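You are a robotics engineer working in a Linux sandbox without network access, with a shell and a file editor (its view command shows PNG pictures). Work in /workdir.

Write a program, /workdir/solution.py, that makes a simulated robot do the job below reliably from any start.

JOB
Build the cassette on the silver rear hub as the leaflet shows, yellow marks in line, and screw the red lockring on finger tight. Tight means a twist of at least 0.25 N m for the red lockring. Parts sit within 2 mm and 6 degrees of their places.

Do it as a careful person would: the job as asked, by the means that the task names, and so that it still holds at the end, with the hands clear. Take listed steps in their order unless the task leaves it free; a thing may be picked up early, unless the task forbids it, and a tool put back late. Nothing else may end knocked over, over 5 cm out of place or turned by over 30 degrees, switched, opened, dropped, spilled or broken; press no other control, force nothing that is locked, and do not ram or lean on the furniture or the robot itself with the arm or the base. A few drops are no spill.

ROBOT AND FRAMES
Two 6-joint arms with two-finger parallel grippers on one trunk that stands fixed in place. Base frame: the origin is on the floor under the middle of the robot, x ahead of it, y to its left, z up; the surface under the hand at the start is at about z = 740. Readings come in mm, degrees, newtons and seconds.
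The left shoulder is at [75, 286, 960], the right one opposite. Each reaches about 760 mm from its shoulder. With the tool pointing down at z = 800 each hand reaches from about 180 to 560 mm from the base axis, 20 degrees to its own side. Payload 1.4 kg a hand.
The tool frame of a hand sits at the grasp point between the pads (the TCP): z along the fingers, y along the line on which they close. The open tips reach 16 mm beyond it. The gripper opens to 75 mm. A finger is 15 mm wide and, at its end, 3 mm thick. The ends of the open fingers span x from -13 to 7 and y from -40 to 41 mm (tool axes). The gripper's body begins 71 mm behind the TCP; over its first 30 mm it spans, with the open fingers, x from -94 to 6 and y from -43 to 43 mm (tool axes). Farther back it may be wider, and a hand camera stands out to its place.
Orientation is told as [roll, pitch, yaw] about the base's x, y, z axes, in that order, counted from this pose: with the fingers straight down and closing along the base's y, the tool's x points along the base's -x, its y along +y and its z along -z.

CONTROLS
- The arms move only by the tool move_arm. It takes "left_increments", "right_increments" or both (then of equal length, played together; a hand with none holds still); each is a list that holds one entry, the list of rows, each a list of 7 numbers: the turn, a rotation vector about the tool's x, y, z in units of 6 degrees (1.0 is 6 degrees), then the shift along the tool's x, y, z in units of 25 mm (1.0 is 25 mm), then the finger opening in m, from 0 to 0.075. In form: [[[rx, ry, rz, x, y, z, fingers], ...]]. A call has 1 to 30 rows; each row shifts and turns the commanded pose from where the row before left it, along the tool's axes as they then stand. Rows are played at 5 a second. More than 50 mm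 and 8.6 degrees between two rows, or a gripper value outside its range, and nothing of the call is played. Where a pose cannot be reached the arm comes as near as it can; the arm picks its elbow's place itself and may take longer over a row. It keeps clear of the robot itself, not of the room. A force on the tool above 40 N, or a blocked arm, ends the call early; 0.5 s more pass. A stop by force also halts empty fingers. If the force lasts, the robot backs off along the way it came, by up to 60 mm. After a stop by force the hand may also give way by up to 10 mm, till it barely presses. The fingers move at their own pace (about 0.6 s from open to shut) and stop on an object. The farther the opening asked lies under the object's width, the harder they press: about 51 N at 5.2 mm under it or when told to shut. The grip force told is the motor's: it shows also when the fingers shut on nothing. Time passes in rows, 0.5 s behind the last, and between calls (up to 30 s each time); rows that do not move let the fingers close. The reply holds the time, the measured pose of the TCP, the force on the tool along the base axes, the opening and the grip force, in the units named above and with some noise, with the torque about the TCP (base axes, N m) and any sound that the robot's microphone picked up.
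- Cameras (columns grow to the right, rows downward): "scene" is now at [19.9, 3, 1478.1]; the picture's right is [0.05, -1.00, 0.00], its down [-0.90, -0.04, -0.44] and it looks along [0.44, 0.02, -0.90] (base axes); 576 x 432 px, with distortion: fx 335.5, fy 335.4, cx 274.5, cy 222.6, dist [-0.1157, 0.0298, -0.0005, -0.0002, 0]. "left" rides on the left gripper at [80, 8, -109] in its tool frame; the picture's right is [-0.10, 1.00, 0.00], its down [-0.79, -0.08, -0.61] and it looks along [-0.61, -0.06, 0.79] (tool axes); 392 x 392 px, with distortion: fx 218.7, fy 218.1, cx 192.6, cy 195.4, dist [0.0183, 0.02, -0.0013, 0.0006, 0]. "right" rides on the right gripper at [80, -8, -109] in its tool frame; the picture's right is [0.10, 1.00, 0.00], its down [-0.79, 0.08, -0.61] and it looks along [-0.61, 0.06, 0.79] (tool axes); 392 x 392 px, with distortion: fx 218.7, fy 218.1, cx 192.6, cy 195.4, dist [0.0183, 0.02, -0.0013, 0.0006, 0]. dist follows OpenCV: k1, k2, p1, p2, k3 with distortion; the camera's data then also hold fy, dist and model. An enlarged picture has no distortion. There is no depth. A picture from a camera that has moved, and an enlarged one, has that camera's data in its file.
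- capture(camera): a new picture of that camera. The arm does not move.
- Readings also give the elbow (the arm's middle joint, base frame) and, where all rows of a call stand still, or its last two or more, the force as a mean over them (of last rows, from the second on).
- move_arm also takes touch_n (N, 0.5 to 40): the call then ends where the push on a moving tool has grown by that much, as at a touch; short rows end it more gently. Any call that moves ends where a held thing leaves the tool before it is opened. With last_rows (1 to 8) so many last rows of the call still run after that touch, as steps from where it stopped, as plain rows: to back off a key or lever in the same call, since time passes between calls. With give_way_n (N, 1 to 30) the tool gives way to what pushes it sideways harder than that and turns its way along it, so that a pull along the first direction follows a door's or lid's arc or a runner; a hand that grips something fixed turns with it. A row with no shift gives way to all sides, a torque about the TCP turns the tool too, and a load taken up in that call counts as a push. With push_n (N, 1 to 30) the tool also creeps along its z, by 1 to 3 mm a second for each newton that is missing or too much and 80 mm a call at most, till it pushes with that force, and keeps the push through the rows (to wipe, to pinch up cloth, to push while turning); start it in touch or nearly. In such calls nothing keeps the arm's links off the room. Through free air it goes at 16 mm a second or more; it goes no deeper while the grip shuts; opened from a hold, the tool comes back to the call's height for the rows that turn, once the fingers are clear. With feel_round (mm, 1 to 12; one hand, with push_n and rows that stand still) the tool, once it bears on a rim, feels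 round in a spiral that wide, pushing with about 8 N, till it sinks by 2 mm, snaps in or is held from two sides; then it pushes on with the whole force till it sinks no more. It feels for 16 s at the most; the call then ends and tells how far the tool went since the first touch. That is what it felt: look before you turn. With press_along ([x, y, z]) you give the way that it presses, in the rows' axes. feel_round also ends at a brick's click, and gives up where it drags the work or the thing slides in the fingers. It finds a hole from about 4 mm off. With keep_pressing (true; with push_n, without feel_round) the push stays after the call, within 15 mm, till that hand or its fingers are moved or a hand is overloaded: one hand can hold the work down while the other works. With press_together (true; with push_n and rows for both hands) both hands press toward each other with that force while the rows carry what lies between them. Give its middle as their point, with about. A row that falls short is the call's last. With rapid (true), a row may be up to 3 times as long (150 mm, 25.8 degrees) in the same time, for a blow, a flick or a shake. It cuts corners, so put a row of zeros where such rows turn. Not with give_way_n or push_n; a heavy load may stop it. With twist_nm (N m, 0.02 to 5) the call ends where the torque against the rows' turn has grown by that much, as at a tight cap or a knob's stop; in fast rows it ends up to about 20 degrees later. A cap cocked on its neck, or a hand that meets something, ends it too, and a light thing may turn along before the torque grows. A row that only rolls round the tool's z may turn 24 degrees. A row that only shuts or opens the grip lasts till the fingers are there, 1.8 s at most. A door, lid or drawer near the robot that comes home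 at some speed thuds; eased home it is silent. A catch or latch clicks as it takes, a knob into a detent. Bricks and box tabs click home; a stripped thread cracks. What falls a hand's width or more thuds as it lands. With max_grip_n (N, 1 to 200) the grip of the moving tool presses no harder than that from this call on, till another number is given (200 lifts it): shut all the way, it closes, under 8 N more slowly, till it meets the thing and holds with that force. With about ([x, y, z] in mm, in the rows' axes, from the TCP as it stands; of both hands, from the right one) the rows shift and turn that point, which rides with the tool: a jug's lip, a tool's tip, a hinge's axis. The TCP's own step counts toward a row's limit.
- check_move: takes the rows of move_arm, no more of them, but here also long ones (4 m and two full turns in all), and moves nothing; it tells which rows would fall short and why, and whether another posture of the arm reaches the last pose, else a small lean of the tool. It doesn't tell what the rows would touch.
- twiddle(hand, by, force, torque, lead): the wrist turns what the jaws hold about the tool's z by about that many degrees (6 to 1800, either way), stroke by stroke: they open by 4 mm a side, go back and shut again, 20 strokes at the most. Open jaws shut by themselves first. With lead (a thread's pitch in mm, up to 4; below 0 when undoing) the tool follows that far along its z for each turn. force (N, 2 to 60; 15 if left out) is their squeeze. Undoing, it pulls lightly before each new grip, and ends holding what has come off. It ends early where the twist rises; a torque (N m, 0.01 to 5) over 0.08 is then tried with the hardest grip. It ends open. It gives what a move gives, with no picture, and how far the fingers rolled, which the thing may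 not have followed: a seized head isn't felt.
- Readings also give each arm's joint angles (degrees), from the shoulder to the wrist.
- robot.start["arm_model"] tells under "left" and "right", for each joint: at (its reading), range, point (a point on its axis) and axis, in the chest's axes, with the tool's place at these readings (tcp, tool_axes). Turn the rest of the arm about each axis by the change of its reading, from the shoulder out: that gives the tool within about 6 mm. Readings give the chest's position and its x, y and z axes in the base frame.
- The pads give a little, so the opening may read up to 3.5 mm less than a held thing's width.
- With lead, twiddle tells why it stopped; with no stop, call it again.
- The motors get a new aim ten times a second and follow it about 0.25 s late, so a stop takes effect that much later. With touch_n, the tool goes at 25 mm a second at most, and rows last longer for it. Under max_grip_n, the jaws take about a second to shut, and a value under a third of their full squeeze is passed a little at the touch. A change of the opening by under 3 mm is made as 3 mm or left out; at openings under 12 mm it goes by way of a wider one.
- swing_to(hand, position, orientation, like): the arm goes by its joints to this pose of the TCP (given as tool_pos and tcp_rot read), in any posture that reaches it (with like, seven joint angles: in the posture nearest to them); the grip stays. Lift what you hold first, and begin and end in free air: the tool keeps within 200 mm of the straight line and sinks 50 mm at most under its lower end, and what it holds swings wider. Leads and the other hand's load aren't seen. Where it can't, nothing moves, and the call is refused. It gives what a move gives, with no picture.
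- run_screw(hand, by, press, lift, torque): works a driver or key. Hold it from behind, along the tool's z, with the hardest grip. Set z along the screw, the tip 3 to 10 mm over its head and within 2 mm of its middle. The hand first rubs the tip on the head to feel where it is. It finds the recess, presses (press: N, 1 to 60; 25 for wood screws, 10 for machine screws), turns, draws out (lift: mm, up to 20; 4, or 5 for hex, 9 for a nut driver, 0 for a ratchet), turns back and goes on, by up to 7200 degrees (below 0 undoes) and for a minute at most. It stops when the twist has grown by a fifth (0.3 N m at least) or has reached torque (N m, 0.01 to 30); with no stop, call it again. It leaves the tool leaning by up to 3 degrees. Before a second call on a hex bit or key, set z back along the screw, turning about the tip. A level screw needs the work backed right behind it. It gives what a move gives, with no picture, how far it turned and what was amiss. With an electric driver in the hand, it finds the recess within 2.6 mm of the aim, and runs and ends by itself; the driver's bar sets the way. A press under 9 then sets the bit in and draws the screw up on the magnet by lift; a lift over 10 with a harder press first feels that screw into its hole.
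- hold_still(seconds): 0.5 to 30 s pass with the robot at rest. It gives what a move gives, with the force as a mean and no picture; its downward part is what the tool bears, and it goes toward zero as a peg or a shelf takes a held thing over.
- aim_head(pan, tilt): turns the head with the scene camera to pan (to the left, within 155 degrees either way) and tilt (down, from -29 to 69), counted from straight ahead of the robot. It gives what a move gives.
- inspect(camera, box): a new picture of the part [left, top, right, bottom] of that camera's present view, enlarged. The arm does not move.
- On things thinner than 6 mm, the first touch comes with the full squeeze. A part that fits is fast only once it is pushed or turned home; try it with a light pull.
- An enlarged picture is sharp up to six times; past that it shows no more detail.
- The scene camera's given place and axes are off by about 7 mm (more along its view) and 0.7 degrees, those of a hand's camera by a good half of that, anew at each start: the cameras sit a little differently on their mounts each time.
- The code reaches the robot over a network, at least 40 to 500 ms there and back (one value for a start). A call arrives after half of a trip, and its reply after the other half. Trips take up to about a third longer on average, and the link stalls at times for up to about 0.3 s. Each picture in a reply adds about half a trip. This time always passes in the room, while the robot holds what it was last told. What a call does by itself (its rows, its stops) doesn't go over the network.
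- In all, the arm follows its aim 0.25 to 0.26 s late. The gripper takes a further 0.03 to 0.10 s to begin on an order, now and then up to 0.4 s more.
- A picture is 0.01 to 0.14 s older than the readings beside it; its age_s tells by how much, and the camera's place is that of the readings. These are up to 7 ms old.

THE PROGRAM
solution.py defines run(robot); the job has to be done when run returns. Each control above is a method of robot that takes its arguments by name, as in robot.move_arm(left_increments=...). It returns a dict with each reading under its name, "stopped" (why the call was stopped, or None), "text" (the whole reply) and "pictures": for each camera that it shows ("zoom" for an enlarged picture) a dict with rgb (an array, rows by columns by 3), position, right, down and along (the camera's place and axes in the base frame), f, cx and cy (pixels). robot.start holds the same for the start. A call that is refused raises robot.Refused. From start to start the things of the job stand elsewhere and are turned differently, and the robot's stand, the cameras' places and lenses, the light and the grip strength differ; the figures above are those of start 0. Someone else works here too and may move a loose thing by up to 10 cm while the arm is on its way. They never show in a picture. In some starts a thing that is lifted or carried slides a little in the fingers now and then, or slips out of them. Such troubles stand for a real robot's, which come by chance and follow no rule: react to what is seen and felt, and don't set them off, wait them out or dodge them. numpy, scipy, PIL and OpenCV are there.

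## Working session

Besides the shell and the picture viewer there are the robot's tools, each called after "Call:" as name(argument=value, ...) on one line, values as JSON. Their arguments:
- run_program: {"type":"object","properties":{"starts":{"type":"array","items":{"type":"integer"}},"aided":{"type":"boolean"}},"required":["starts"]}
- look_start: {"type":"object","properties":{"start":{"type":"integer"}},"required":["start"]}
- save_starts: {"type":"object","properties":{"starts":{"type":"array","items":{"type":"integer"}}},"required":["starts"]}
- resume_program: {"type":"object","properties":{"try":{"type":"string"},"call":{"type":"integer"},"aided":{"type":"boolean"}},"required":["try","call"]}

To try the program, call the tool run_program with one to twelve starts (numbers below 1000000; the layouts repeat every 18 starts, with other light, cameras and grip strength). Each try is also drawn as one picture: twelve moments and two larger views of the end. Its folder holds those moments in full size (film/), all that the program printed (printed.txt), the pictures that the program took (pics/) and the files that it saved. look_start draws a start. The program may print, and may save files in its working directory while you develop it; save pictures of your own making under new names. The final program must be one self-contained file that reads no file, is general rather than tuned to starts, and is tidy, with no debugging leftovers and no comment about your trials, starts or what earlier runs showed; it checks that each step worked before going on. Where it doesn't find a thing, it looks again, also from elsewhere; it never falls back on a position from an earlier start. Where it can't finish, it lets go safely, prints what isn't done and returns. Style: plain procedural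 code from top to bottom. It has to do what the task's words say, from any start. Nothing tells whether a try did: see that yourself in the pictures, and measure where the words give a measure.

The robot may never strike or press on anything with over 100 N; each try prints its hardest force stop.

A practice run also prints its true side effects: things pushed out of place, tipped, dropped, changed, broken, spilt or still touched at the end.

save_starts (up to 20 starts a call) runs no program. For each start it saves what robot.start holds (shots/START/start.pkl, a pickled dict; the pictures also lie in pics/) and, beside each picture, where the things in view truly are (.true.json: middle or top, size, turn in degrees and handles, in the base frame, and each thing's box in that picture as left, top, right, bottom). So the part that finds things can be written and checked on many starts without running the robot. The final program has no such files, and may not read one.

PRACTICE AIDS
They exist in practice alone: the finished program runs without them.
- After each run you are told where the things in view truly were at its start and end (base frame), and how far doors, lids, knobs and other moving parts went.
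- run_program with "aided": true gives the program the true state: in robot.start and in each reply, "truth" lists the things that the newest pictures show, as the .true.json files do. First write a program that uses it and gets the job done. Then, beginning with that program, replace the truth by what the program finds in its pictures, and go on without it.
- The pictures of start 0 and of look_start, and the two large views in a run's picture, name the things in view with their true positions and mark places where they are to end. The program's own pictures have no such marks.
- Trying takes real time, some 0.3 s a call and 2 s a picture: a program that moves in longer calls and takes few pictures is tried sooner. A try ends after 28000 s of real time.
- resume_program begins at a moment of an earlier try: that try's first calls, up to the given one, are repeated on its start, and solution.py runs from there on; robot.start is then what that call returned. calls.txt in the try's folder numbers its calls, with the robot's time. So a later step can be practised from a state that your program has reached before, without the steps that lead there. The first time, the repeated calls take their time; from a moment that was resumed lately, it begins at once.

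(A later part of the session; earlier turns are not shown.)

```bash
cd /workdir/dev; cat src/82_fallen.py; cat src/90_job.py
```

```text
# ---------------------------------------------------------------- getting a fallen part back
# Nothing gets under a part that lies on the board. It is taken from above, across its rim or by
# its wall with one finger in the bore, and set on its pedestal again.


def lies_on(part, home):
    near = norm((part.pose[0] - home.pose[0])[:2]) < 12
    return near and part.kind == home.kind and tilt_of(part.pose[1]) < (14 if is_pinched(part.kind) else 10)


def empty_homes(bench, parts, kind):
    return [home for home in bench.homes if home.kind == kind and not any(lies_on(part, home) for part in parts)]


def fallen_grasps(kind):
    """Ways to take a fallen part: the tool's pose in its frame, the width gripped, and whether a finger is in the bore."""
    bore, rim = 16.5 if kind == "spacer" else 15.5, radius_of(kind)
    spans = [(bore, rim), (-rim, -bore)] * (kind != "lockring") + [(-rim, rim)] * (2 * rim + 8 < FULL_OPENING)
    for azimuth, lean, (near, far) in product(range(0, 360, 10), range(0, 43, 6), spans):
        take = shifted(rim_grasp(kind, azimuth, lean, 2.5), polar((near + far) / 2, azimuth + 90))
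        yield SimpleNamespace(take=take, width=far - near, opening=min(far - near + 11, FULL_OPENING),
                              in_bore=near * far > 0, score=-0.3 * lean)


def plan_retrieval(bench, part, home):
    """The grasp that leaves the most room where the part lies and over its pedestal, and is unlike those that missed."""
    posts, eye, grasps = obstacles(bench, part), eye_of(bench, "scene")[0], []
    lowest = part.pose[0][2] - radius_of(part.kind) * norm(part.pose[1][2, :2]) - height_of(part.kind)
    posts[0, 2] = min(lowest, bench.floor + 3)
    for hand in bench.hands.values():
        for grasp in fallen_grasps(part.kind):
            poses = [shifted(compose(pose, grasp.take), lift * UP) for pose in (part.pose, home.pose) for lift in (0, 60)]
            found = postures_for(hand, poses)
            if not found:
                continue
            here, there = (arm_balls(hand, joints, grasp.opening) for joints in found[0][::2])
            gap = min(gap_to_posts(here[BODY], posts), gap_to_posts(there[BODY], posts))
            fingers = gap_to_posts(np.vstack([here, arm_balls(hand, found[0][0], grasp.width)[:BODY.start]]), posts)
            again = sum(norm(difference(poses[0], missed)) < 25 for missed in bench.missed)
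            grasp.score += (0.5 * min(found[1], 14) + min(gap, 8) + 2.5 * np.clip(fingers, -12, 2) - 4 * grasp.in_bore
                            + 4 * share_in_sight(hand, part.kind, found[0][2], home.pose[0], eye) - 10 * again)
            grasp.hand = hand
            grasp.info = np.array([found[1], gap, fingers])  # note
            grasps += [grasp] * (gap > 1)
    if not grasps:
        raise Trouble(f"neither hand can get at the fallen {name_of(part.kind)}")
    return max(grasps, key=lambda grasp: grasp.score)


def come_to_fallen(bench, part, home):
    """Bring a hand over a fallen part and let its camera tell how the part lies. Gives the grasp."""
    for span in (16, 8, 8):
        grasp = plan_retrieval(bench, part, home)
        hand, waiting = grasp.hand, shifted(compose(part.pose, grasp.take), 40 * UP)
        if norm(difference(waiting, true_pose(hand))) < 15 and hand.opening == grasp.opening:
            break
        note("RETRIEVE", part.kind, hand.name, grasp.in_bore, grasp.info, tilt_of(-grasp.take[1]))
        park(bench, bench.hands[OTHER[hand.name]])
        travel(bench, hand, waiting, grasp.opening)
        view = look(bench, hand.name, part.pose[0], radius_of(part.kind) + span + 4)
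        seen, share = fit_part([view], part.kind, part.pose, [span] * 3 + [8] * 3, span, span / 2, 8, CLEAR_MARK)
        note("fallen", view, [(part_outline(part.kind), seen)], share, difference(seen, part.pose))
        if share < SURE_SHARE:
            raise Trouble(f"the fallen {name_of(part.kind)} can't be made out")
        part.pose = seen
    return grasp


def take_fallen(bench, part, grasp):
    """Sink the fingers past the part's edges, as far as what lies under it allows, and shut them."""
    hand, target, normal = grasp.hand, compose(part.pose, grasp.take), part.pose[1][:, 2]
    try:
        close_in(bench, hand, part, shifted(target, 9 * normal), 2.0)
        for sinking in (0, 2, 4):
            settle(bench, hand, shifted(target, -sinking * normal))
            sight_part(bench, hand, part, 4)
            note("sunk", difference(target, true_pose(hand)))
            if (true_pose(hand)[0] - target[0]) @ normal < 1.5:
                break
        place, axes = relative(true_pose(hand), part.pose)
        play(bench, hand, [], 0.0, rest=5, max_grip_n=200)
        note("fallen grip", hand.width, grasp.width)
        if abs(hand.width + 1.5 - grasp.width) > 3 or hand.width < EMPTY_WIDTH:
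            raise Trouble(f"the fingers missed the fallen {name_of(part.kind)}")
    except Trouble:
        bench.missed.append(target)
        play(bench, hand, [], grasp.opening, rest=3)
        glide(bench, hand, shifted(target, 40 * UP))
        raise
    hand.held = SimpleNamespace(kind=part.kind, grip=(np.array([place[0], inverse(grasp.take)[0][1], place[2]]), axes))
    bench.parts = [other for other in bench.parts if other is not part]


def way_from_under(part, others):
    """The shift in its own plane that draws a fallen part out from under the others."""
    shift = np.zeros(3)
    for other in others:
        away = part.pose[1] @ ((part.pose[0] - other.pose[0]) @ part.pose[1] * [1, 1, 0])
        overlap = radius_of(part.kind) + radius_of(other.kind) + 5 - norm(away)
        if overlap > 0 and part.pose[0][2] - radius_of(part.kind) * unit(away)[2] < other.pose[0][2] - 4:
            shift += overlap * unit(away)
    return shift


def retrieve(bench, part):
    """Set a fallen part on its pedestal. A finger in its bore comes to rest on the pedestal's stub."""
    home = min(empty_homes(bench, bench.parts, part.kind), key=lambda home: norm(home.pose[0] - part.pose[0]))
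    grasp = come_to_fallen(bench, part, home)
    hand = grasp.hand
    take_fallen(bench, part, grasp)

    def over_home(lift):
        place, axes = compose(home.pose, inverse(hand.held.grip))
        on_stub = home.pose[0][2] + STUB_HEIGHT - (place + axes @ FINGER_CORNER)[2]
        return place + (lift + on_stub * grasp.in_bore) * UP, axes

    try:
        drawn = shifted(hand.aim, way_from_under(part, bench.parts) + 2 * UP)
        play(bench, hand, line(hand.aim, drawn, 3) + line(drawn, shifted(drawn, 55 * UP), 6), rest=1)
        travel(bench, hand, over_home(30))
        for lift in (12, 7, 7, 7, -1, -1, -1):
            settle(bench, hand, over_home(lift))
            guess = compose(true_pose(hand), hand.held.grip)
            view = look(bench, "scene", guess[0], radius_of(part.kind) + 16)
            seen, share = fit_part([view], part.kind, guess, [8, 8, 1, 2, 2, 3], 8)
            note("over home", view, [(part_outline(part.kind), seen)], share, difference(seen, guess), difference(seen, home.pose))
            hand.held.grip = relative(true_pose(hand), seen if share > SURE_SHARE else guess)
            if lift < 0 and norm((over_home(0)[0] - true_pose(hand)[0])[:2]) < 1.2:
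                break
    except Trouble:
        glide(bench, hand, shifted(true_pose(hand), min(over_home(0)[0][2] - true_pose(hand)[0][2], 0) * UP))
        raise
    finally:
        hand.held = None
        play(bench, hand, [], grasp.opening, rest=3)
        glide(bench, hand, shifted(true_pose(hand), 40 * UP))
# ---------------------------------------------------------------- the job

HEAD_POSES = ((0, 62), (-14, 56), (14, 56))
TRIES = 5


def holding_hand(bench):
    return next((hand for hand in bench.hands.values() if hand.held), None)


def stand_back(bench):
    """Take both hands, with what they still hold, out of the scene camera's way."""
    for hand in sorted(bench.hands.values(), key=lambda hand: norm(hand.read[0] - (bench.hub or hand.read)[0])):
        if hand.held and hand.width < EMPTY_WIDTH:
            let_go(bench, hand, 10 * UP)
        if hand.held and norm(held_on_hub(bench, hand)[0][:2]) < 30:
            aims = line(hand.aim, shifted(hand.aim, max(38 - held_on_hub(bench, hand)[0][2], 0) * UP), 2.5)
            play(bench, hand, trembling(hand, aims, np.linspace(1.4, 0, len(aims))), rest=1)
        with suppress(Trouble):
            park(bench, hand)
    for hand in bench.hands.values():
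        park(bench, hand)


def survey(bench):
    """Find the hub and the parts that aren't on it or in a hand, turning the head if any is missing."""
    parts = None
    for pan, tilt in HEAD_POSES:
        aim_head(bench, pan, tilt)
        plan = plan_view(bench)
        hub = find_hub(bench, plan)
        if hub:
            bench.hub = hub
            under_way = holding_hand(bench) or bench.loose and sight_on_hub(bench, bench.loose.kind, ["scene"])
            kinds = LEAFLET_ORDER[len(bench.stack) + bool(under_way):]
            parts = find_parts(bench, plan, kinds)
            for home in sorted(bench.homes, key=lambda home: -norm(home.pose[0] - hub[0])):
                missing = sum(part.kind == home.kind for part in parts) < kinds.count(home.kind)
                if missing and not any(lies_on(part, home) for part in parts):
                    parts += filter(None, [find_fallen(bench, home, parts)])
            if len(parts) == len(kinds):
                bench.loose = bench.loose if under_way else None
                break
    if parts is None:
        raise Trouble("the hub can't be found")
    for part in parts:
        if part.kind not in SPROCKETS:
            part.pose = part.pose[0], part.pose[1] @ about("z", heading(bench.hub[1]) - heading(part.pose[1]))
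    levels = [part.pose[0][2] for part in parts if part.kind in SPROCKETS]
    if not bench.homes and levels:
        bench.floor = np.median(levels) - 22
        bench.homes = [SimpleNamespace(kind=part.kind, pose=part.pose) for part in parts]
    bench.parts = parts
    note("survey", len(parts), bench.hub[0], heading(bench.hub[1]), bench.floor)


def take_stock(bench):
    """Stand back and see how things lie. Parts that have fallen go back on their pedestals."""
    for _ in range(4):
        stand_back(bench)
        survey(bench)
        fallen = [part for part in bench.parts if not any(lies_on(part, home) for home in bench.homes)]
        if not fallen or holding_hand(bench):
            return
        retrieve(bench, max(fallen, key=lambda part: part.pose[0][2]))
    raise Trouble(f"the {name_of(fallen[0].kind)} doesn't stay on its pedestal")


def fetch(bench, kind):
    """Pick up the nearest part of this kind, planning anew if the hand's camera sees it turned otherwise."""
    parts = [part for part in bench.parts if part.kind == kind]
    if not parts:
        raise Trouble(f"the {name_of(kind)} can't be found")
    part, failed = min(parts, key=lambda part: norm(part.pose[0] - bench.hub[0])), bench.grasp
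    for _ in range(3):
        bench.grasp, planned = plan_grasp(bench, part, failed), part.pose
        hand, take = bench.grasp.hand, bench.grasp.take
        note("PART", kind, hand.name, bench.grasp.info, tilt_of(bench.grasp.tip))
        watch_hub(bench, bench.hands[OTHER[hand.name]], bench.grasp.postures)
        travel(bench, hand, shifted(way_in(kind, compose(part.pose, take))[0], 15 * UP), opening_for(kind, take))
        sight_part(bench, hand, part, 22)
        if part.pose is planned:
            break
    pick(bench, part, bench.grasp)


def put_on(bench, kind):
    """Take up the step for this part where it stands: fetch it, put it on the hub and see it seated."""
    if holding_hand(bench) or bench.loose:
        watch_hub(bench, bench.hands[OTHER[bench.grasp.hand.name]], bench.grasp.postures[:4])
    else:
        fetch(bench, kind)
    hand = bench.grasp.hand
    if hand.held:
        carry_to_hub(bench, hand)
        (start_thread if kind == "lockring" else put_on_splines)(bench, hand)
    see_seated(bench, hand, kind)
    bench.stack.append(kind)
    bench.grasp = bench.loose = None


def work_through(bench):
    """Do the leaflet's steps in their order. After any trouble stand back, look again and go on from there."""
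    failures = 0
    while True:
        checkpoint(bench, f"{len(bench.stack)}_{failures}")  # note
        try:
            if failures > 1 and holding_hand(bench) and not is_pinched(holding_hand(bench).held.kind):
                stand_back(bench)
                if holding_hand(bench):
                    put_back(bench, holding_hand(bench))
            if failures or bench.hub is None:
                take_stock(bench)
            for hand in bench.hands.values():
                if not hand.sightings:
                    other = bench.hands[OTHER[hand.name]]
                    watch_hub(bench, hand, [joints_for(other.side, other.read)])
            if len(bench.stack) == len(LEAFLET_ORDER):
                return screw_down(bench)
            put_on(bench, LEAFLET_ORDER[len(bench.stack)])
            failures = 0
        except (Trouble, bench.robot.Refused) as trouble:
            failures += 1
            note("TROUBLE", trouble)
            truth(bench, "")  # note
            if failures == TRIES:
                raise
            print(f"Looking again, because {trouble}.")


def run(robot):
    bench = new_bench(robot)
    try:
        stand_back(bench)
        for hand in bench.hands.values():
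            calibrate_camera(bench, hand)
        work_through(bench)
        print("The cassette is built and the lockring is tight.")
    except (Trouble, robot.Refused) as trouble:
        undone = [f"putting on the {name_of(kind)}" for kind in LEAFLET_ORDER[len(bench.stack):]]
        print(f"Stopped, because {trouble}. Not done: {', '.join(undone + ['tightening the lockring'])}.")
    with suppress(Trouble, robot.Refused):
        stand_back(bench)
        if holding_hand(bench):
            put_back(bench, holding_hand(bench))
            stand_back(bench)
```

```bash
cd /workdir/dev; cat src/10_geom.py src/20_vision.py src/30_shapes.py
```

```text
from contextlib import suppress
from functools import cache
from itertools import product
from types import SimpleNamespace

import cv2
import numpy as np
from scipy.signal import fftconvolve
from scipy.spatial.transform import Rotation

# ---------------------------------------------------------------- geometry
# Lengths are in mm and angles in degrees. A pose is a pair (position, axes).

UP = np.array([0.0, 0.0, 1.0])
HAND_DOWN = np.diag([-1.0, 1.0, -1.0])
SIDE = {"left": 1, "right": -1}
OTHER = {"left": "right", "right": "left"}


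class Trouble(Exception):
    """A step that could not be completed."""


def turn(vector):
    return Rotation.from_rotvec(np.asarray(vector, float), degrees=True).as_matrix()


def turn_vector(axes):
    return Rotation.from_matrix(axes).as_rotvec(degrees=True)


def about(axis, angle):
    c, s = np.cos(np.radians(angle)), np.sin(np.radians(angle))
    i, j = {"x": (1, 2), "y": (2, 0), "z": (0, 1)}[axis]
    axes = np.eye(3)
    axes[i, i], axes[i, j], axes[j, i], axes[j, j] = c, -s, s, c
    return axes


def norm(vector):
    return float(np.linalg.norm(vector))


def unit(vector):
    return vector / np.linalg.norm(vector, axis=-1, keepdims=True)


def wrap(angle):
    return (angle + 180) % 360 - 180


def bearing(vector):
    return float(np.degrees(np.arctan2(vector[1], vector[0])))


def polar(radius, angle, z=0.0):
    angle = np.radians(angle)
    return np.stack(np.broadcast_arrays(radius * np.cos(angle), radius * np.sin(angle), z), -1).astype(float)


def compose(a, b):
    return a[0] + a[1] @ b[0], a[1] @ b[1]


def inverse(a):
    return -a[1].T @ a[0], a[1].T


def relative(a, b):
    """Pose b in the frame of pose a."""
    return compose(inverse(a), b)


def difference(a, b):
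    """The shift and the turn that lead from pose b to pose a."""
    return np.r_[a[0] - b[0], turn_vector(a[1] @ b[1].T)]


def shifted(pose, shift):
    return pose[0] + shift, pose[1]


def turned(pose, rotation, centre):
    return centre + rotation @ (pose[0] - centre), rotation @ pose[1]


def between(a, b, share):
    return a[0] + (b[0] - a[0]) * share, turn(turn_vector(b[1] @ a[1].T) * share) @ a[1]


def levelling(axes):
    """The least rotation that stands the z of these axes upright."""
    axis = np.cross(axes[:, 2], UP)
    return turn(axis / max(norm(axis), 1e-9) * tilt_of(axes))


def tilt_of(axes):
    return float(np.degrees(np.arccos(np.clip(axes[2, 2], -1, 1))))


def heading(axes):
    return bearing((levelling(axes) @ axes)[:, 0])


# ---------------------------------------------------------------- fitting outlines to pictures
# A view is a picture with its camera's pose (columns: right, down, along).
# An outline is a function of the eye's place in a thing's own frame. It gives rows of
# edge point (3), edge direction (3), weight (1) for the edges that can be seen from there.


def camera_pose(picture):
    axes = np.column_stack([picture["right"], picture["down"], picture["along"]])
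    return np.array(picture["position"], float), Rotation.from_matrix(axes).as_matrix()


def make_view(picture, pose):
    return {"pose": pose, "f": np.array([picture["f"], picture.get("fy", picture["f"])]),
            "centre": np.array([picture["cx"], picture["cy"]]), "dist": picture.get("dist"),
            "image": np.asarray(picture["rgb"], np.float32), "hidden": None}


def project(view, points):
    local = (points - view["pose"][0]) @ view["pose"][1]
    flat = local[..., :2] / np.maximum(local[..., 2:], 1.0)
    if view["dist"] is not None:
        r2 = np.minimum((flat ** 2).sum(-1, keepdims=True), 2.0)
        flat = flat * (1 + view["dist"][0] * r2 + view["dist"][1] * r2 ** 2)
    return flat * view["f"] + view["centre"]


def in_picture(view, pixels, margin):
    size = np.array(view["image"].shape[1::-1]) - 1
    return ((pixels >= margin) & (pixels <= size - margin)).all(-1)


def sample(image, pixels):
    pixels = pixels.astype(np.float32)
    return cv2.remap(image, pixels[..., 0], pixels[..., 1], cv2.INTER_LINEAR, borderMode=cv2.BORDER_REPLICATE)


def colours(view, pose, points):
    """The colours seen at points that are given in the frame of pose."""
    pixels = project(view, points @ pose[1].T + pose[0])
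    return sample(view["image"], pixels.reshape(-1, pixels.shape[-2], 2)).reshape(*points.shape[:-1], 3)


def projected_edges(view, outline, pose):
    """World points, pixels, image normals and weights of the outline's edges within the picture."""
    edges = outline((view["pose"][0] - pose[0]) @ pose[1])
    points = edges[:, :3] @ pose[1].T + pose[0]
    pixels = project(view, points)
    along = project(view, points + 0.01 * edges[:, 3:6] @ pose[1].T) - pixels
    normals = unit(along[:, ::-1] * [1, -1] + 1e-12)
    keep = in_picture(view, pixels, 3) & (edges[:, 6] > 0)
    if view["hidden"]:
        keep &= ~view["hidden"](points)
    return points[keep], pixels[keep], normals[keep], edges[keep, 6]


def nearest_edges(view, pixels, normals, reach):
    """Distance along each normal to the clearest edge nearby, and how sure that edge is (0 to 1)."""
    steps = np.arange(-reach - 2.5, reach + 2.6, 0.5)
    line = pixels[:, None] + steps[:, None] * normals[:, None]
    side = normals[:, None, ::-1] * [1, -1]
    profile = sum(sample(view["image"], line + k * side) for k in (-1, 0, 1)) / 3
    kernel = np.arange(-4, 5) * np.exp(-0.5 * (np.arange(-4, 5) / 1.6) ** 2)
    slope = cv2.filter2D(profile, -1, (kernel / (kernel @ np.arange(-2, 2.1, 0.5)))[None])
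    slope = np.linalg.norm(slope, axis=2) / np.sqrt(1.0 + profile.mean(2) / 40)
    left, middle, right = slope[:, 3:-5], slope[:, 4:-4], slope[:, 5:-3]
    peaks = np.where((middle >= left) & (middle > right), middle, 0)
    best = (np.sqrt(peaks) * np.exp(-0.5 * (steps[4:-4] / reach) ** 2)).argmax(1)
    rows = np.arange(len(best))
    a, b, c = left[rows, best], middle[rows, best], right[rows, best]
    offset = steps[4:-4][best] + 0.25 * np.clip((a - c) / np.minimum(a - 2 * b + c, -1e-6), -2, 2)
    return offset, np.clip((peaks[rows, best] - 1.2) / 3.0, 0, 1)


def refine(views, outline, pose, slack, reaches=(6, 4, 2.5, 1.5), anchor=None):
    """Fit a pose to the edges in the views. Slack is how far it may lie from anchor, along
    and about the anchor's axes. Gives the pose and the share of the outline that was matched."""
    anchor = anchor or pose
    frame = np.kron(np.eye(2), anchor[1].T)
    stiffness = frame.T @ np.diag(1.0 / np.asarray(slack, float) ** 2) @ frame
    share = 0.0
    for reach in reaches:
        blocks = []
        for view in views:
            points, pixels, normals, weights = projected_edges(view, outline, pose)
            if len(points) < 8:
                continue
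            offsets, sure = nearest_edges(view, pixels, normals, reach)
            pull = np.column_stack([((project(view, points + step) - pixels) * normals).sum(1) * 100
                                    for step in np.eye(3) * 0.01])
            blocks.append(np.column_stack([pull, np.radians(np.cross(points - pose[0], pull)), offsets, sure, weights]))
        if not blocks:
            return pose, 0.0
        blocks = np.vstack(blocks)
        slopes, offsets, sure, weights = blocks[:, :6], blocks[:, 6], blocks[:, 7], blocks[:, 8]
        away = difference(pose, anchor)
        step = np.zeros(6)
        for spread in np.geomspace(reach, max(reach / 5, 0.35), 6):
            trust = sure * weights / (1 + ((offsets - slopes @ step) / spread) ** 2) ** 1.5
            weighted = slopes.T * trust / (1 + spread) ** 2
            step = np.linalg.solve(weighted @ slopes + stiffness, weighted @ offsets - stiffness @ away)
        pose = pose[0] + step[:3], turn(step[3:]) @ pose[1]
        share = float((weights * sure * (np.abs(offsets - slopes @ step) < 0.8)).sum() / weights.sum())
    return pose, share


def edge_maps(view):
    """Half-size maps of edge strength for twelve edge directions."""
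    if "edge maps" not in view:
        image = cv2.GaussianBlur(view["image"], (0, 0), 1.0)
        scale = 8 * np.sqrt(1.0 + image.mean(2, keepdims=True) / 40)
        dx, dy = cv2.Sobel(image, -1, 1, 0) / scale, cv2.Sobel(image, -1, 0, 1) / scale
        xx, xy, yy = (dx * dx).sum(2), (dx * dy).sum(2), (dy * dy).sum(2)
        total = xx + yy + 1e-6
        maps = []
        for c, s, _ in polar(1, np.arange(0, 180, 15)):
            part = (c * c * xx + 2 * c * s * xy + s * s * yy) / total
            strength = (part ** 4 * total / (total + 6.0)).astype(np.float32)
            maps.append(cv2.GaussianBlur(strength, (0, 0), 1.2)[::2, ::2])
        view["edge maps"] = np.array(maps)
    return view["edge maps"]


def direction_bins(normals):
    return np.round(np.arctan2(normals[:, 1], normals[:, 0]) / np.radians(15)).astype(int) % 12


def search(view, outline, guesses, span, keep=4):
    """Slide each guessed pose across the line of sight by up to span; give the best few."""
    eye = view["pose"][0]
    depth = (guesses[0][0] - eye) @ view["pose"][1][:, 2]
    reach = int(span * view["f"][0] / depth / 2) + 1
    maps = np.pad(edge_maps(view), ((0, 0), (reach, reach), (reach, reach)))
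    found = []
    for pose in guesses:
        _, pixels, normals, weights = projected_edges(view, outline, pose)
        if len(pixels) < 8:
            continue
        picks = np.linspace(0, len(pixels) - 1, min(len(pixels), 200)).astype(int)
        bins, cells = direction_bins(normals), np.round(pixels / 2).astype(int)
        score = sum(weights[i] * maps[bins[i], cells[i, 1]:cells[i, 1] + 2 * reach + 1,
                                      cells[i, 0]:cells[i, 0] + 2 * reach + 1] for i in picks)
        row, column = np.unravel_index(score.argmax(), score.shape)
        sight = (pose[0] - eye) @ view["pose"][1]
        moved = sight + np.r_[2 * (np.array([column, row]) - reach) * sight[2] / view["f"], 0]
        swing = turn(view["pose"][1] @ np.degrees(np.cross(unit(sight), unit(moved))))
        found.append((score.max() / weights[picks].sum(), (eye + view["pose"][1] @ moved, swing @ pose[1])))
    return [pose for _, pose in sorted(found, key=lambda item: -item[0])[:keep]]


def triangulate(views, outline, pose, eye, span):
    """Slide the pose along the line of sight from eye to where all the views agree best."""
    shifts = np.arange(-span, span + 0.1, 0.3)[:, None] * unit(pose[0] - eye)
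    score = np.zeros(len(shifts))
    for view in views:
        points, _, normals, weights = projected_edges(view, outline, pose)
        maps = edge_maps(view)
        cells = np.round(project(view, points + shifts[:, None]) / 2).astype(int).clip(0, np.array(maps.shape[:0:-1]) - 1)
        score += maps[direction_bins(normals), cells[..., 1], cells[..., 0]] @ weights
    return shifted(pose, shifts[score.argmax()])


def guesses_round(view, pose, depth, tilt, spin):
    """Poses spread along the line of sight, tipped toward the eye, and spun about their z."""
    sight = unit(pose[0] - view["pose"][0])
    across = unit(np.cross(sight, pose[1][:, 2]))

    def spread(span, step):
        count = int(np.ceil(span / step - 0.5))
        return np.arange(-count, count + 1) * step

    distance = norm(pose[0] - view["pose"][0])
    return [(pose[0] + d * sight, turn(t * across) @ turn(r * sight) @ pose[1] @ about("z", s))
            for d in spread(depth, 0.03 * distance) for t in spread(tilt, 2.5)
            for r in spread(tilt, 4.0) for s in spread(spin, 3.5)]


def locate(views, outline, pose, slack, span, depth=0.0, tilt=0.0, spin=0.0):
    """Search for the outline near pose in each view, then fit it to all of them."""
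    starts = [pose]
    for view in views:
        found = search(view, outline, guesses_round(view, pose, depth, tilt, spin), span)
        starts += [triangulate(views, outline, start, view["pose"][0], 1.5 * span) if views[1:] else start for start in found]
    fits = [refine(views, outline, start, slack, (6, 4, 4, 2.5, 1.5), pose) for start in starts]
    return max(fits, key=lambda fit: fit[1])


# ---------------------------------------------------------------- the shapes of the things
# A part's frame lies in the middle of its top face, with z up and x toward its yellow mark.
# The hub's frame lies in the middle of the freehub's top rim, with x toward its yellow stripe.

SPROCKETS = (28, 24, 21, 19, 17, 15, 13, 11)
LIGHTENING_HOLES = {28: (38.25, 3.8), 24: (34.25, 3.9), 21: (31.2, 3.25), 19: (29.18, 2.1)}
LEAFLET_ORDER = [28] + [kind for teeth in SPROCKETS[1:-1] for kind in ("spacer", teeth)] + [11, "lockring"]
FREEHUB_LENGTH = 33.35
AXLE_HEIGHT = 8.2
RIBS = [(22.5, 7.3)] + [(middle, 9.8) for middle in range(60, 301, 40)] + [(337.5, 7.3)]


def name_of(kind):
    return f"{kind}-tooth sprocket" if kind in SPROCKETS else kind


def pitch_radius(teeth):
    return 6.35 / np.sin(np.pi / teeth)


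def radius_of(kind):
    return {"spacer": 21.5, "lockring": 20.0}.get(kind) or pitch_radius(kind) + 2


def height_of(kind):
    return {"spacer": 2.85, "lockring": 10.0, 11: 4.8}.get(kind, 1.8)


def rim_height_of(kind):
    return {"spacer": 3.0, "lockring": 4.5}.get(kind, 1.8)


def stack_top(stack):
    """The height in the hub's frame that these parts reach on it."""
    return sum(height_of(kind) for kind in stack) - FREEHUB_LENGTH


def stack_levels(stack):
    return [(kind, stack_top(stack[:count + 1])) for count, kind in enumerate(stack)]


def segment(a, b, count, weight=1.0):
    a, b = np.asarray(a, float), np.asarray(b, float)
    points = a + (b - a) * (np.arange(count)[:, None] + 0.5) / count
    return np.column_stack([points, np.tile(unit(b - a), (count, 1)), np.full(count, weight)])


def arc(radius, z, count, weight=1.0, middle=0.0, half=180.0, centre=(0, 0, 0)):
    angles = middle + half * ((np.arange(count) + 0.5) * 2 / count - 1)
    return np.column_stack([polar(radius, angles, z) + centre, polar(1, angles + 90), np.full(count, weight)])


def behind_cylinder(points, eye, radius, top, bottom):
    """Which points are hidden from the eye by an upright cylinder round the z axis."""
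    sight = eye - points
    rise = np.where(np.abs(sight[:, 2]) < 1e-6, 1e-6, sight[:, 2])
    ends = np.sort([(bottom - points[:, 2]) / rise, (top - points[:, 2]) / rise], axis=0).clip(0, 1)
    closest = -(points[:, :2] * sight[:, :2]).sum(1) / ((sight[:, :2] ** 2).sum(1) + 1e-9)
    nearest = points[:, :2] + sight[:, :2] * closest.clip(ends[0], ends[1])[:, None]
    return (ends[1] - ends[0] > 1e-3) & (np.linalg.norm(nearest, axis=1) < radius)


def without(edges, hidden):
    return np.column_stack([edges[:, :6], edges[:, 6] * ~hidden])


@cache
def sprocket_outline(teeth):
    pitch, backward = 360 / teeth, [1, 1, 1, -1, -1, -1, 1]
    angles = 90 + pitch * (0.5 + np.arange(teeth)[:, None] + [-0.305, -0.075, 0.075, 0.305, 0.5])
    corners = polar(pitch_radius(teeth) - 2.8 / teeth + np.array([-2.43, 3.02, 3.02, -2.43, -3.63]), angles)
    if teeth == 11:
        corners[:, [0, 3]] += 0.25 * (corners[:, [1, 2]] - corners[:, [0, 3]])
    rim = [segment(tooth[a], tooth[a + 1], count) for tooth in corners for a, count in ((0, 3), (1, 1), (2, 3))]
    if teeth > 11:
        rim += [segment(tooth[3], tooth[4], 1) for tooth in corners]
        rim += [segment(tooth[4], after[0], 1) for tooth, after in zip(corners, np.roll(corners, -1, 0))]
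    count = sum(len(rows) for rows in rim)
    if teeth in LIGHTENING_HOLES:
        circle, radius = LIGHTENING_HOLES[teeth]
        rim += [arc(radius, 0, 8, centre=polar(circle, angle)) * backward for angle in range(15, 360, 30)]
    bore = [arc(16.2, 0, 2, 1.0, angle, 7) for angle in range(0, 360, 40)]
    bore += [arc(17.66, 0, 2, 1.0, angle, 7) for angle, _ in RIBS]
    rim = np.vstack(rim + [np.vstack(bore) * backward])
    outward = np.cross(rim[:, 3:6], UP)

    def outline(eye):
        facing = ((eye - rim[:, :3]) * outward).sum(1) > 0
        under = rim[:count][facing[:count]] - [0, 0, 1.8, 0, 0, 0, 0.4]
        return np.vstack([np.column_stack([rim[:, :6], np.where(facing, 0.5, 1.0)]), under])

    return outline


def ring_outline(outer, inner, thickness, depth):
    def outline(eye):
        near = bearing(eye)
        side = 1.0 if norm(eye[:2]) > 0.45 * eye[2] else 0.0
        return np.vstack([arc(outer, 0, 36, 1.0, near + 180, 90), arc(outer, 0, 36, 0.5, near, 90),
                          arc(outer, -thickness, 30, side, near, 75), arc(inner, 0, 30, 1.0, near, 90),
                          arc(inner, 0, 30, 0.5, near + 180, 90), arc(inner, -depth, 16, 0.5 * side, near + 180, 45)])

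    return outline


def part_outline(kind):
    if kind == "spacer":
        return ring_outline(21.45, 17.6, 2.1, 2.2)
    if kind == "lockring":
        return ring_outline(19.68, 11.58, 4.4, 5.2)
    return sprocket_outline(kind)


def on_hub_outline(kind, height):
    """A part's outline without what the hub hides when the part's top face is at this height on it."""
    part = part_outline(kind)

    def outline(eye):
        edges = part(eye)
        hidden = behind_cylinder(edges[:, :3], eye, 18.2, -height, -height - FREEHUB_LENGTH)
        return without(edges, hidden | behind_cylinder(edges[:, :3], eye, 5.5, AXLE_HEIGHT - height, -height - 20))

    return outline


def hub_outline(stack):
    """The hub with these parts on it."""
    top = np.vstack([arc(4.06, 8.18, 20), arc(7.52, 2.26, 24), arc(14.58, 0, 40, 0.7), arc(15.47, 0, 40)]
                    + [arc(17.3, -0.9, 3, 1.0, middle, 0.8 * half) for middle, half in RIBS])
    stripe = np.vstack([segment(polar(15.47, a, 0), polar(15.47, a, -15.15), 6) for a in (-13.2, 13.2)]
                       + [arc(15.47, -15.15, 5, 1.0, 0, 11)])
    flange = np.vstack([arc(29, -38, 60), arc(20.47, -33.6, 40)]
                       + [arc(1.1, -38, 5, 0.7, centre=polar(24.93, a)) for a in np.arange(16) * 22.5])
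    sprockets = [(kind, level) for kind, level in stack_levels(stack) if kind in SPROCKETS]
    solids = [(4.9, 7.5, 0), (15.3, -0.2, -FREEHUB_LENGTH), (20.0, -33.8, -38)]
    solids += [(radius_of(kind) - 4, level - 0.4, level - 1.4) for kind, level in sprockets]
    solids += [(21.0, level - 0.2, level - 2.6) for kind, level in stack_levels(stack)[-2:] if kind == "spacer"]
    solids += [(20.0, level + 1, level - 10) for kind, level in stack_levels(stack) if kind == "lockring"]

    def outline(eye):
        edges = [top, arc(4.85, 7.44, 10, 0.5, bearing(eye) + 180, 70)] + [stripe] * (abs(bearing(eye)) < 40)
        edges = [] if "lockring" in stack else edges
        lower = [] if stack else [flange]
        for kind, level in sprockets:
            rows = sprocket_outline(kind)(eye - level * UP) + [0, 0, level, 0, 0, 0, 0]
            near = rows[:, :2] @ unit(eye[:2]) > -5
            rows[:, 6] *= np.where(near, 0.7, 0.3)
            lower.append(rows if kind == sprockets[-1][0] else rows[near & (np.hypot(*rows[:, :2].T) > radius_of(kind) - 7)][::2])
        lower = np.vstack(lower)
        edges = np.vstack(edges + [lower[~behind_cylinder(lower[:, :3], eye, 17.5, 0, -FREEHUB_LENGTH)]])
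        for solid in solids:
            edges = edges[~behind_cylinder(edges[:, :3], eye, *solid)]
        return edges

    return outline


def hidden_by_hand(tool, width, eye):
    """A test for the points that the fingers or the gripper's body hide from the eye."""
    eye = (eye - tool[0]) @ tool[1]

    def hidden(points):
        points = (points - tool[0]) @ tool[1]

        def crossing(axis, level):
            share = (level - points[:, axis]) / (eye[axis] - points[:, axis] + 1e-9)
            return (points + (eye - points) * np.where((share > -0.01) & (share < 1), share, 1e6)[:, None]).T

        x, y, _ = crossing(2, -62)
        found = (x > -94) & (x < 10) & (np.abs(y) < 46)
        for side, (beyond, tip) in product((1, -1), ((0, 17), (3, 17), (8, -12), (15, -28))):
            x, _, z = crossing(1, side * (width / 2 + beyond))
            found |= (z < tip) & (z > -65) & (x < 8) & (x > 0.9 * (z - 16) - 6)
        return found

    return hidden


def hidden_by_part(kind, pose, eye):
    """A test for the points that a part hides from the eye."""
    eye = (eye - pose[0]) @ pose[1]

    def hidden(points):
        points = (points - pose[0]) @ pose[1]
        found = np.zeros(len(points), bool)
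        for level in (0.5, -height_of(kind)):
            share = (level - points[:, 2]) / (eye[2] - points[:, 2])
            radius = np.linalg.norm((points + (eye - points) * share[:, None])[:, :2], axis=1)
            found |= (share > 0) & (radius < radius_of(kind) + 1) & (radius > (11 if kind == "lockring" else 16))
        return found

    return hidden


def finger_outline(eye):
    """The edges of the open fingers that the hand's own camera sees, in the tool's frame."""
    edges = []
    for side in (1, -1):
        ends = [((7, 40.33, 14.5), (7, 45.04, -12), 12, 1), ((7, 45.04, -12), (7, 52.3, -28), 12, 1),
                ((4.5, 37.5, 15.7), (-3.4, 37.5, 15.7), 6, 1), ((-4.4, 37.5, 15.7), (-23, 37.5, -6), 14, 1),
                ((7, 38.9, 15.6), (7, 39.3, 15.6), 2, 3)]
        edges += [segment(np.multiply(a, (1, side, 1)), np.multiply(b, (1, side, 1)), count, weight)
                  for a, b, count, weight in ends]
    return np.vstack(edges)
```

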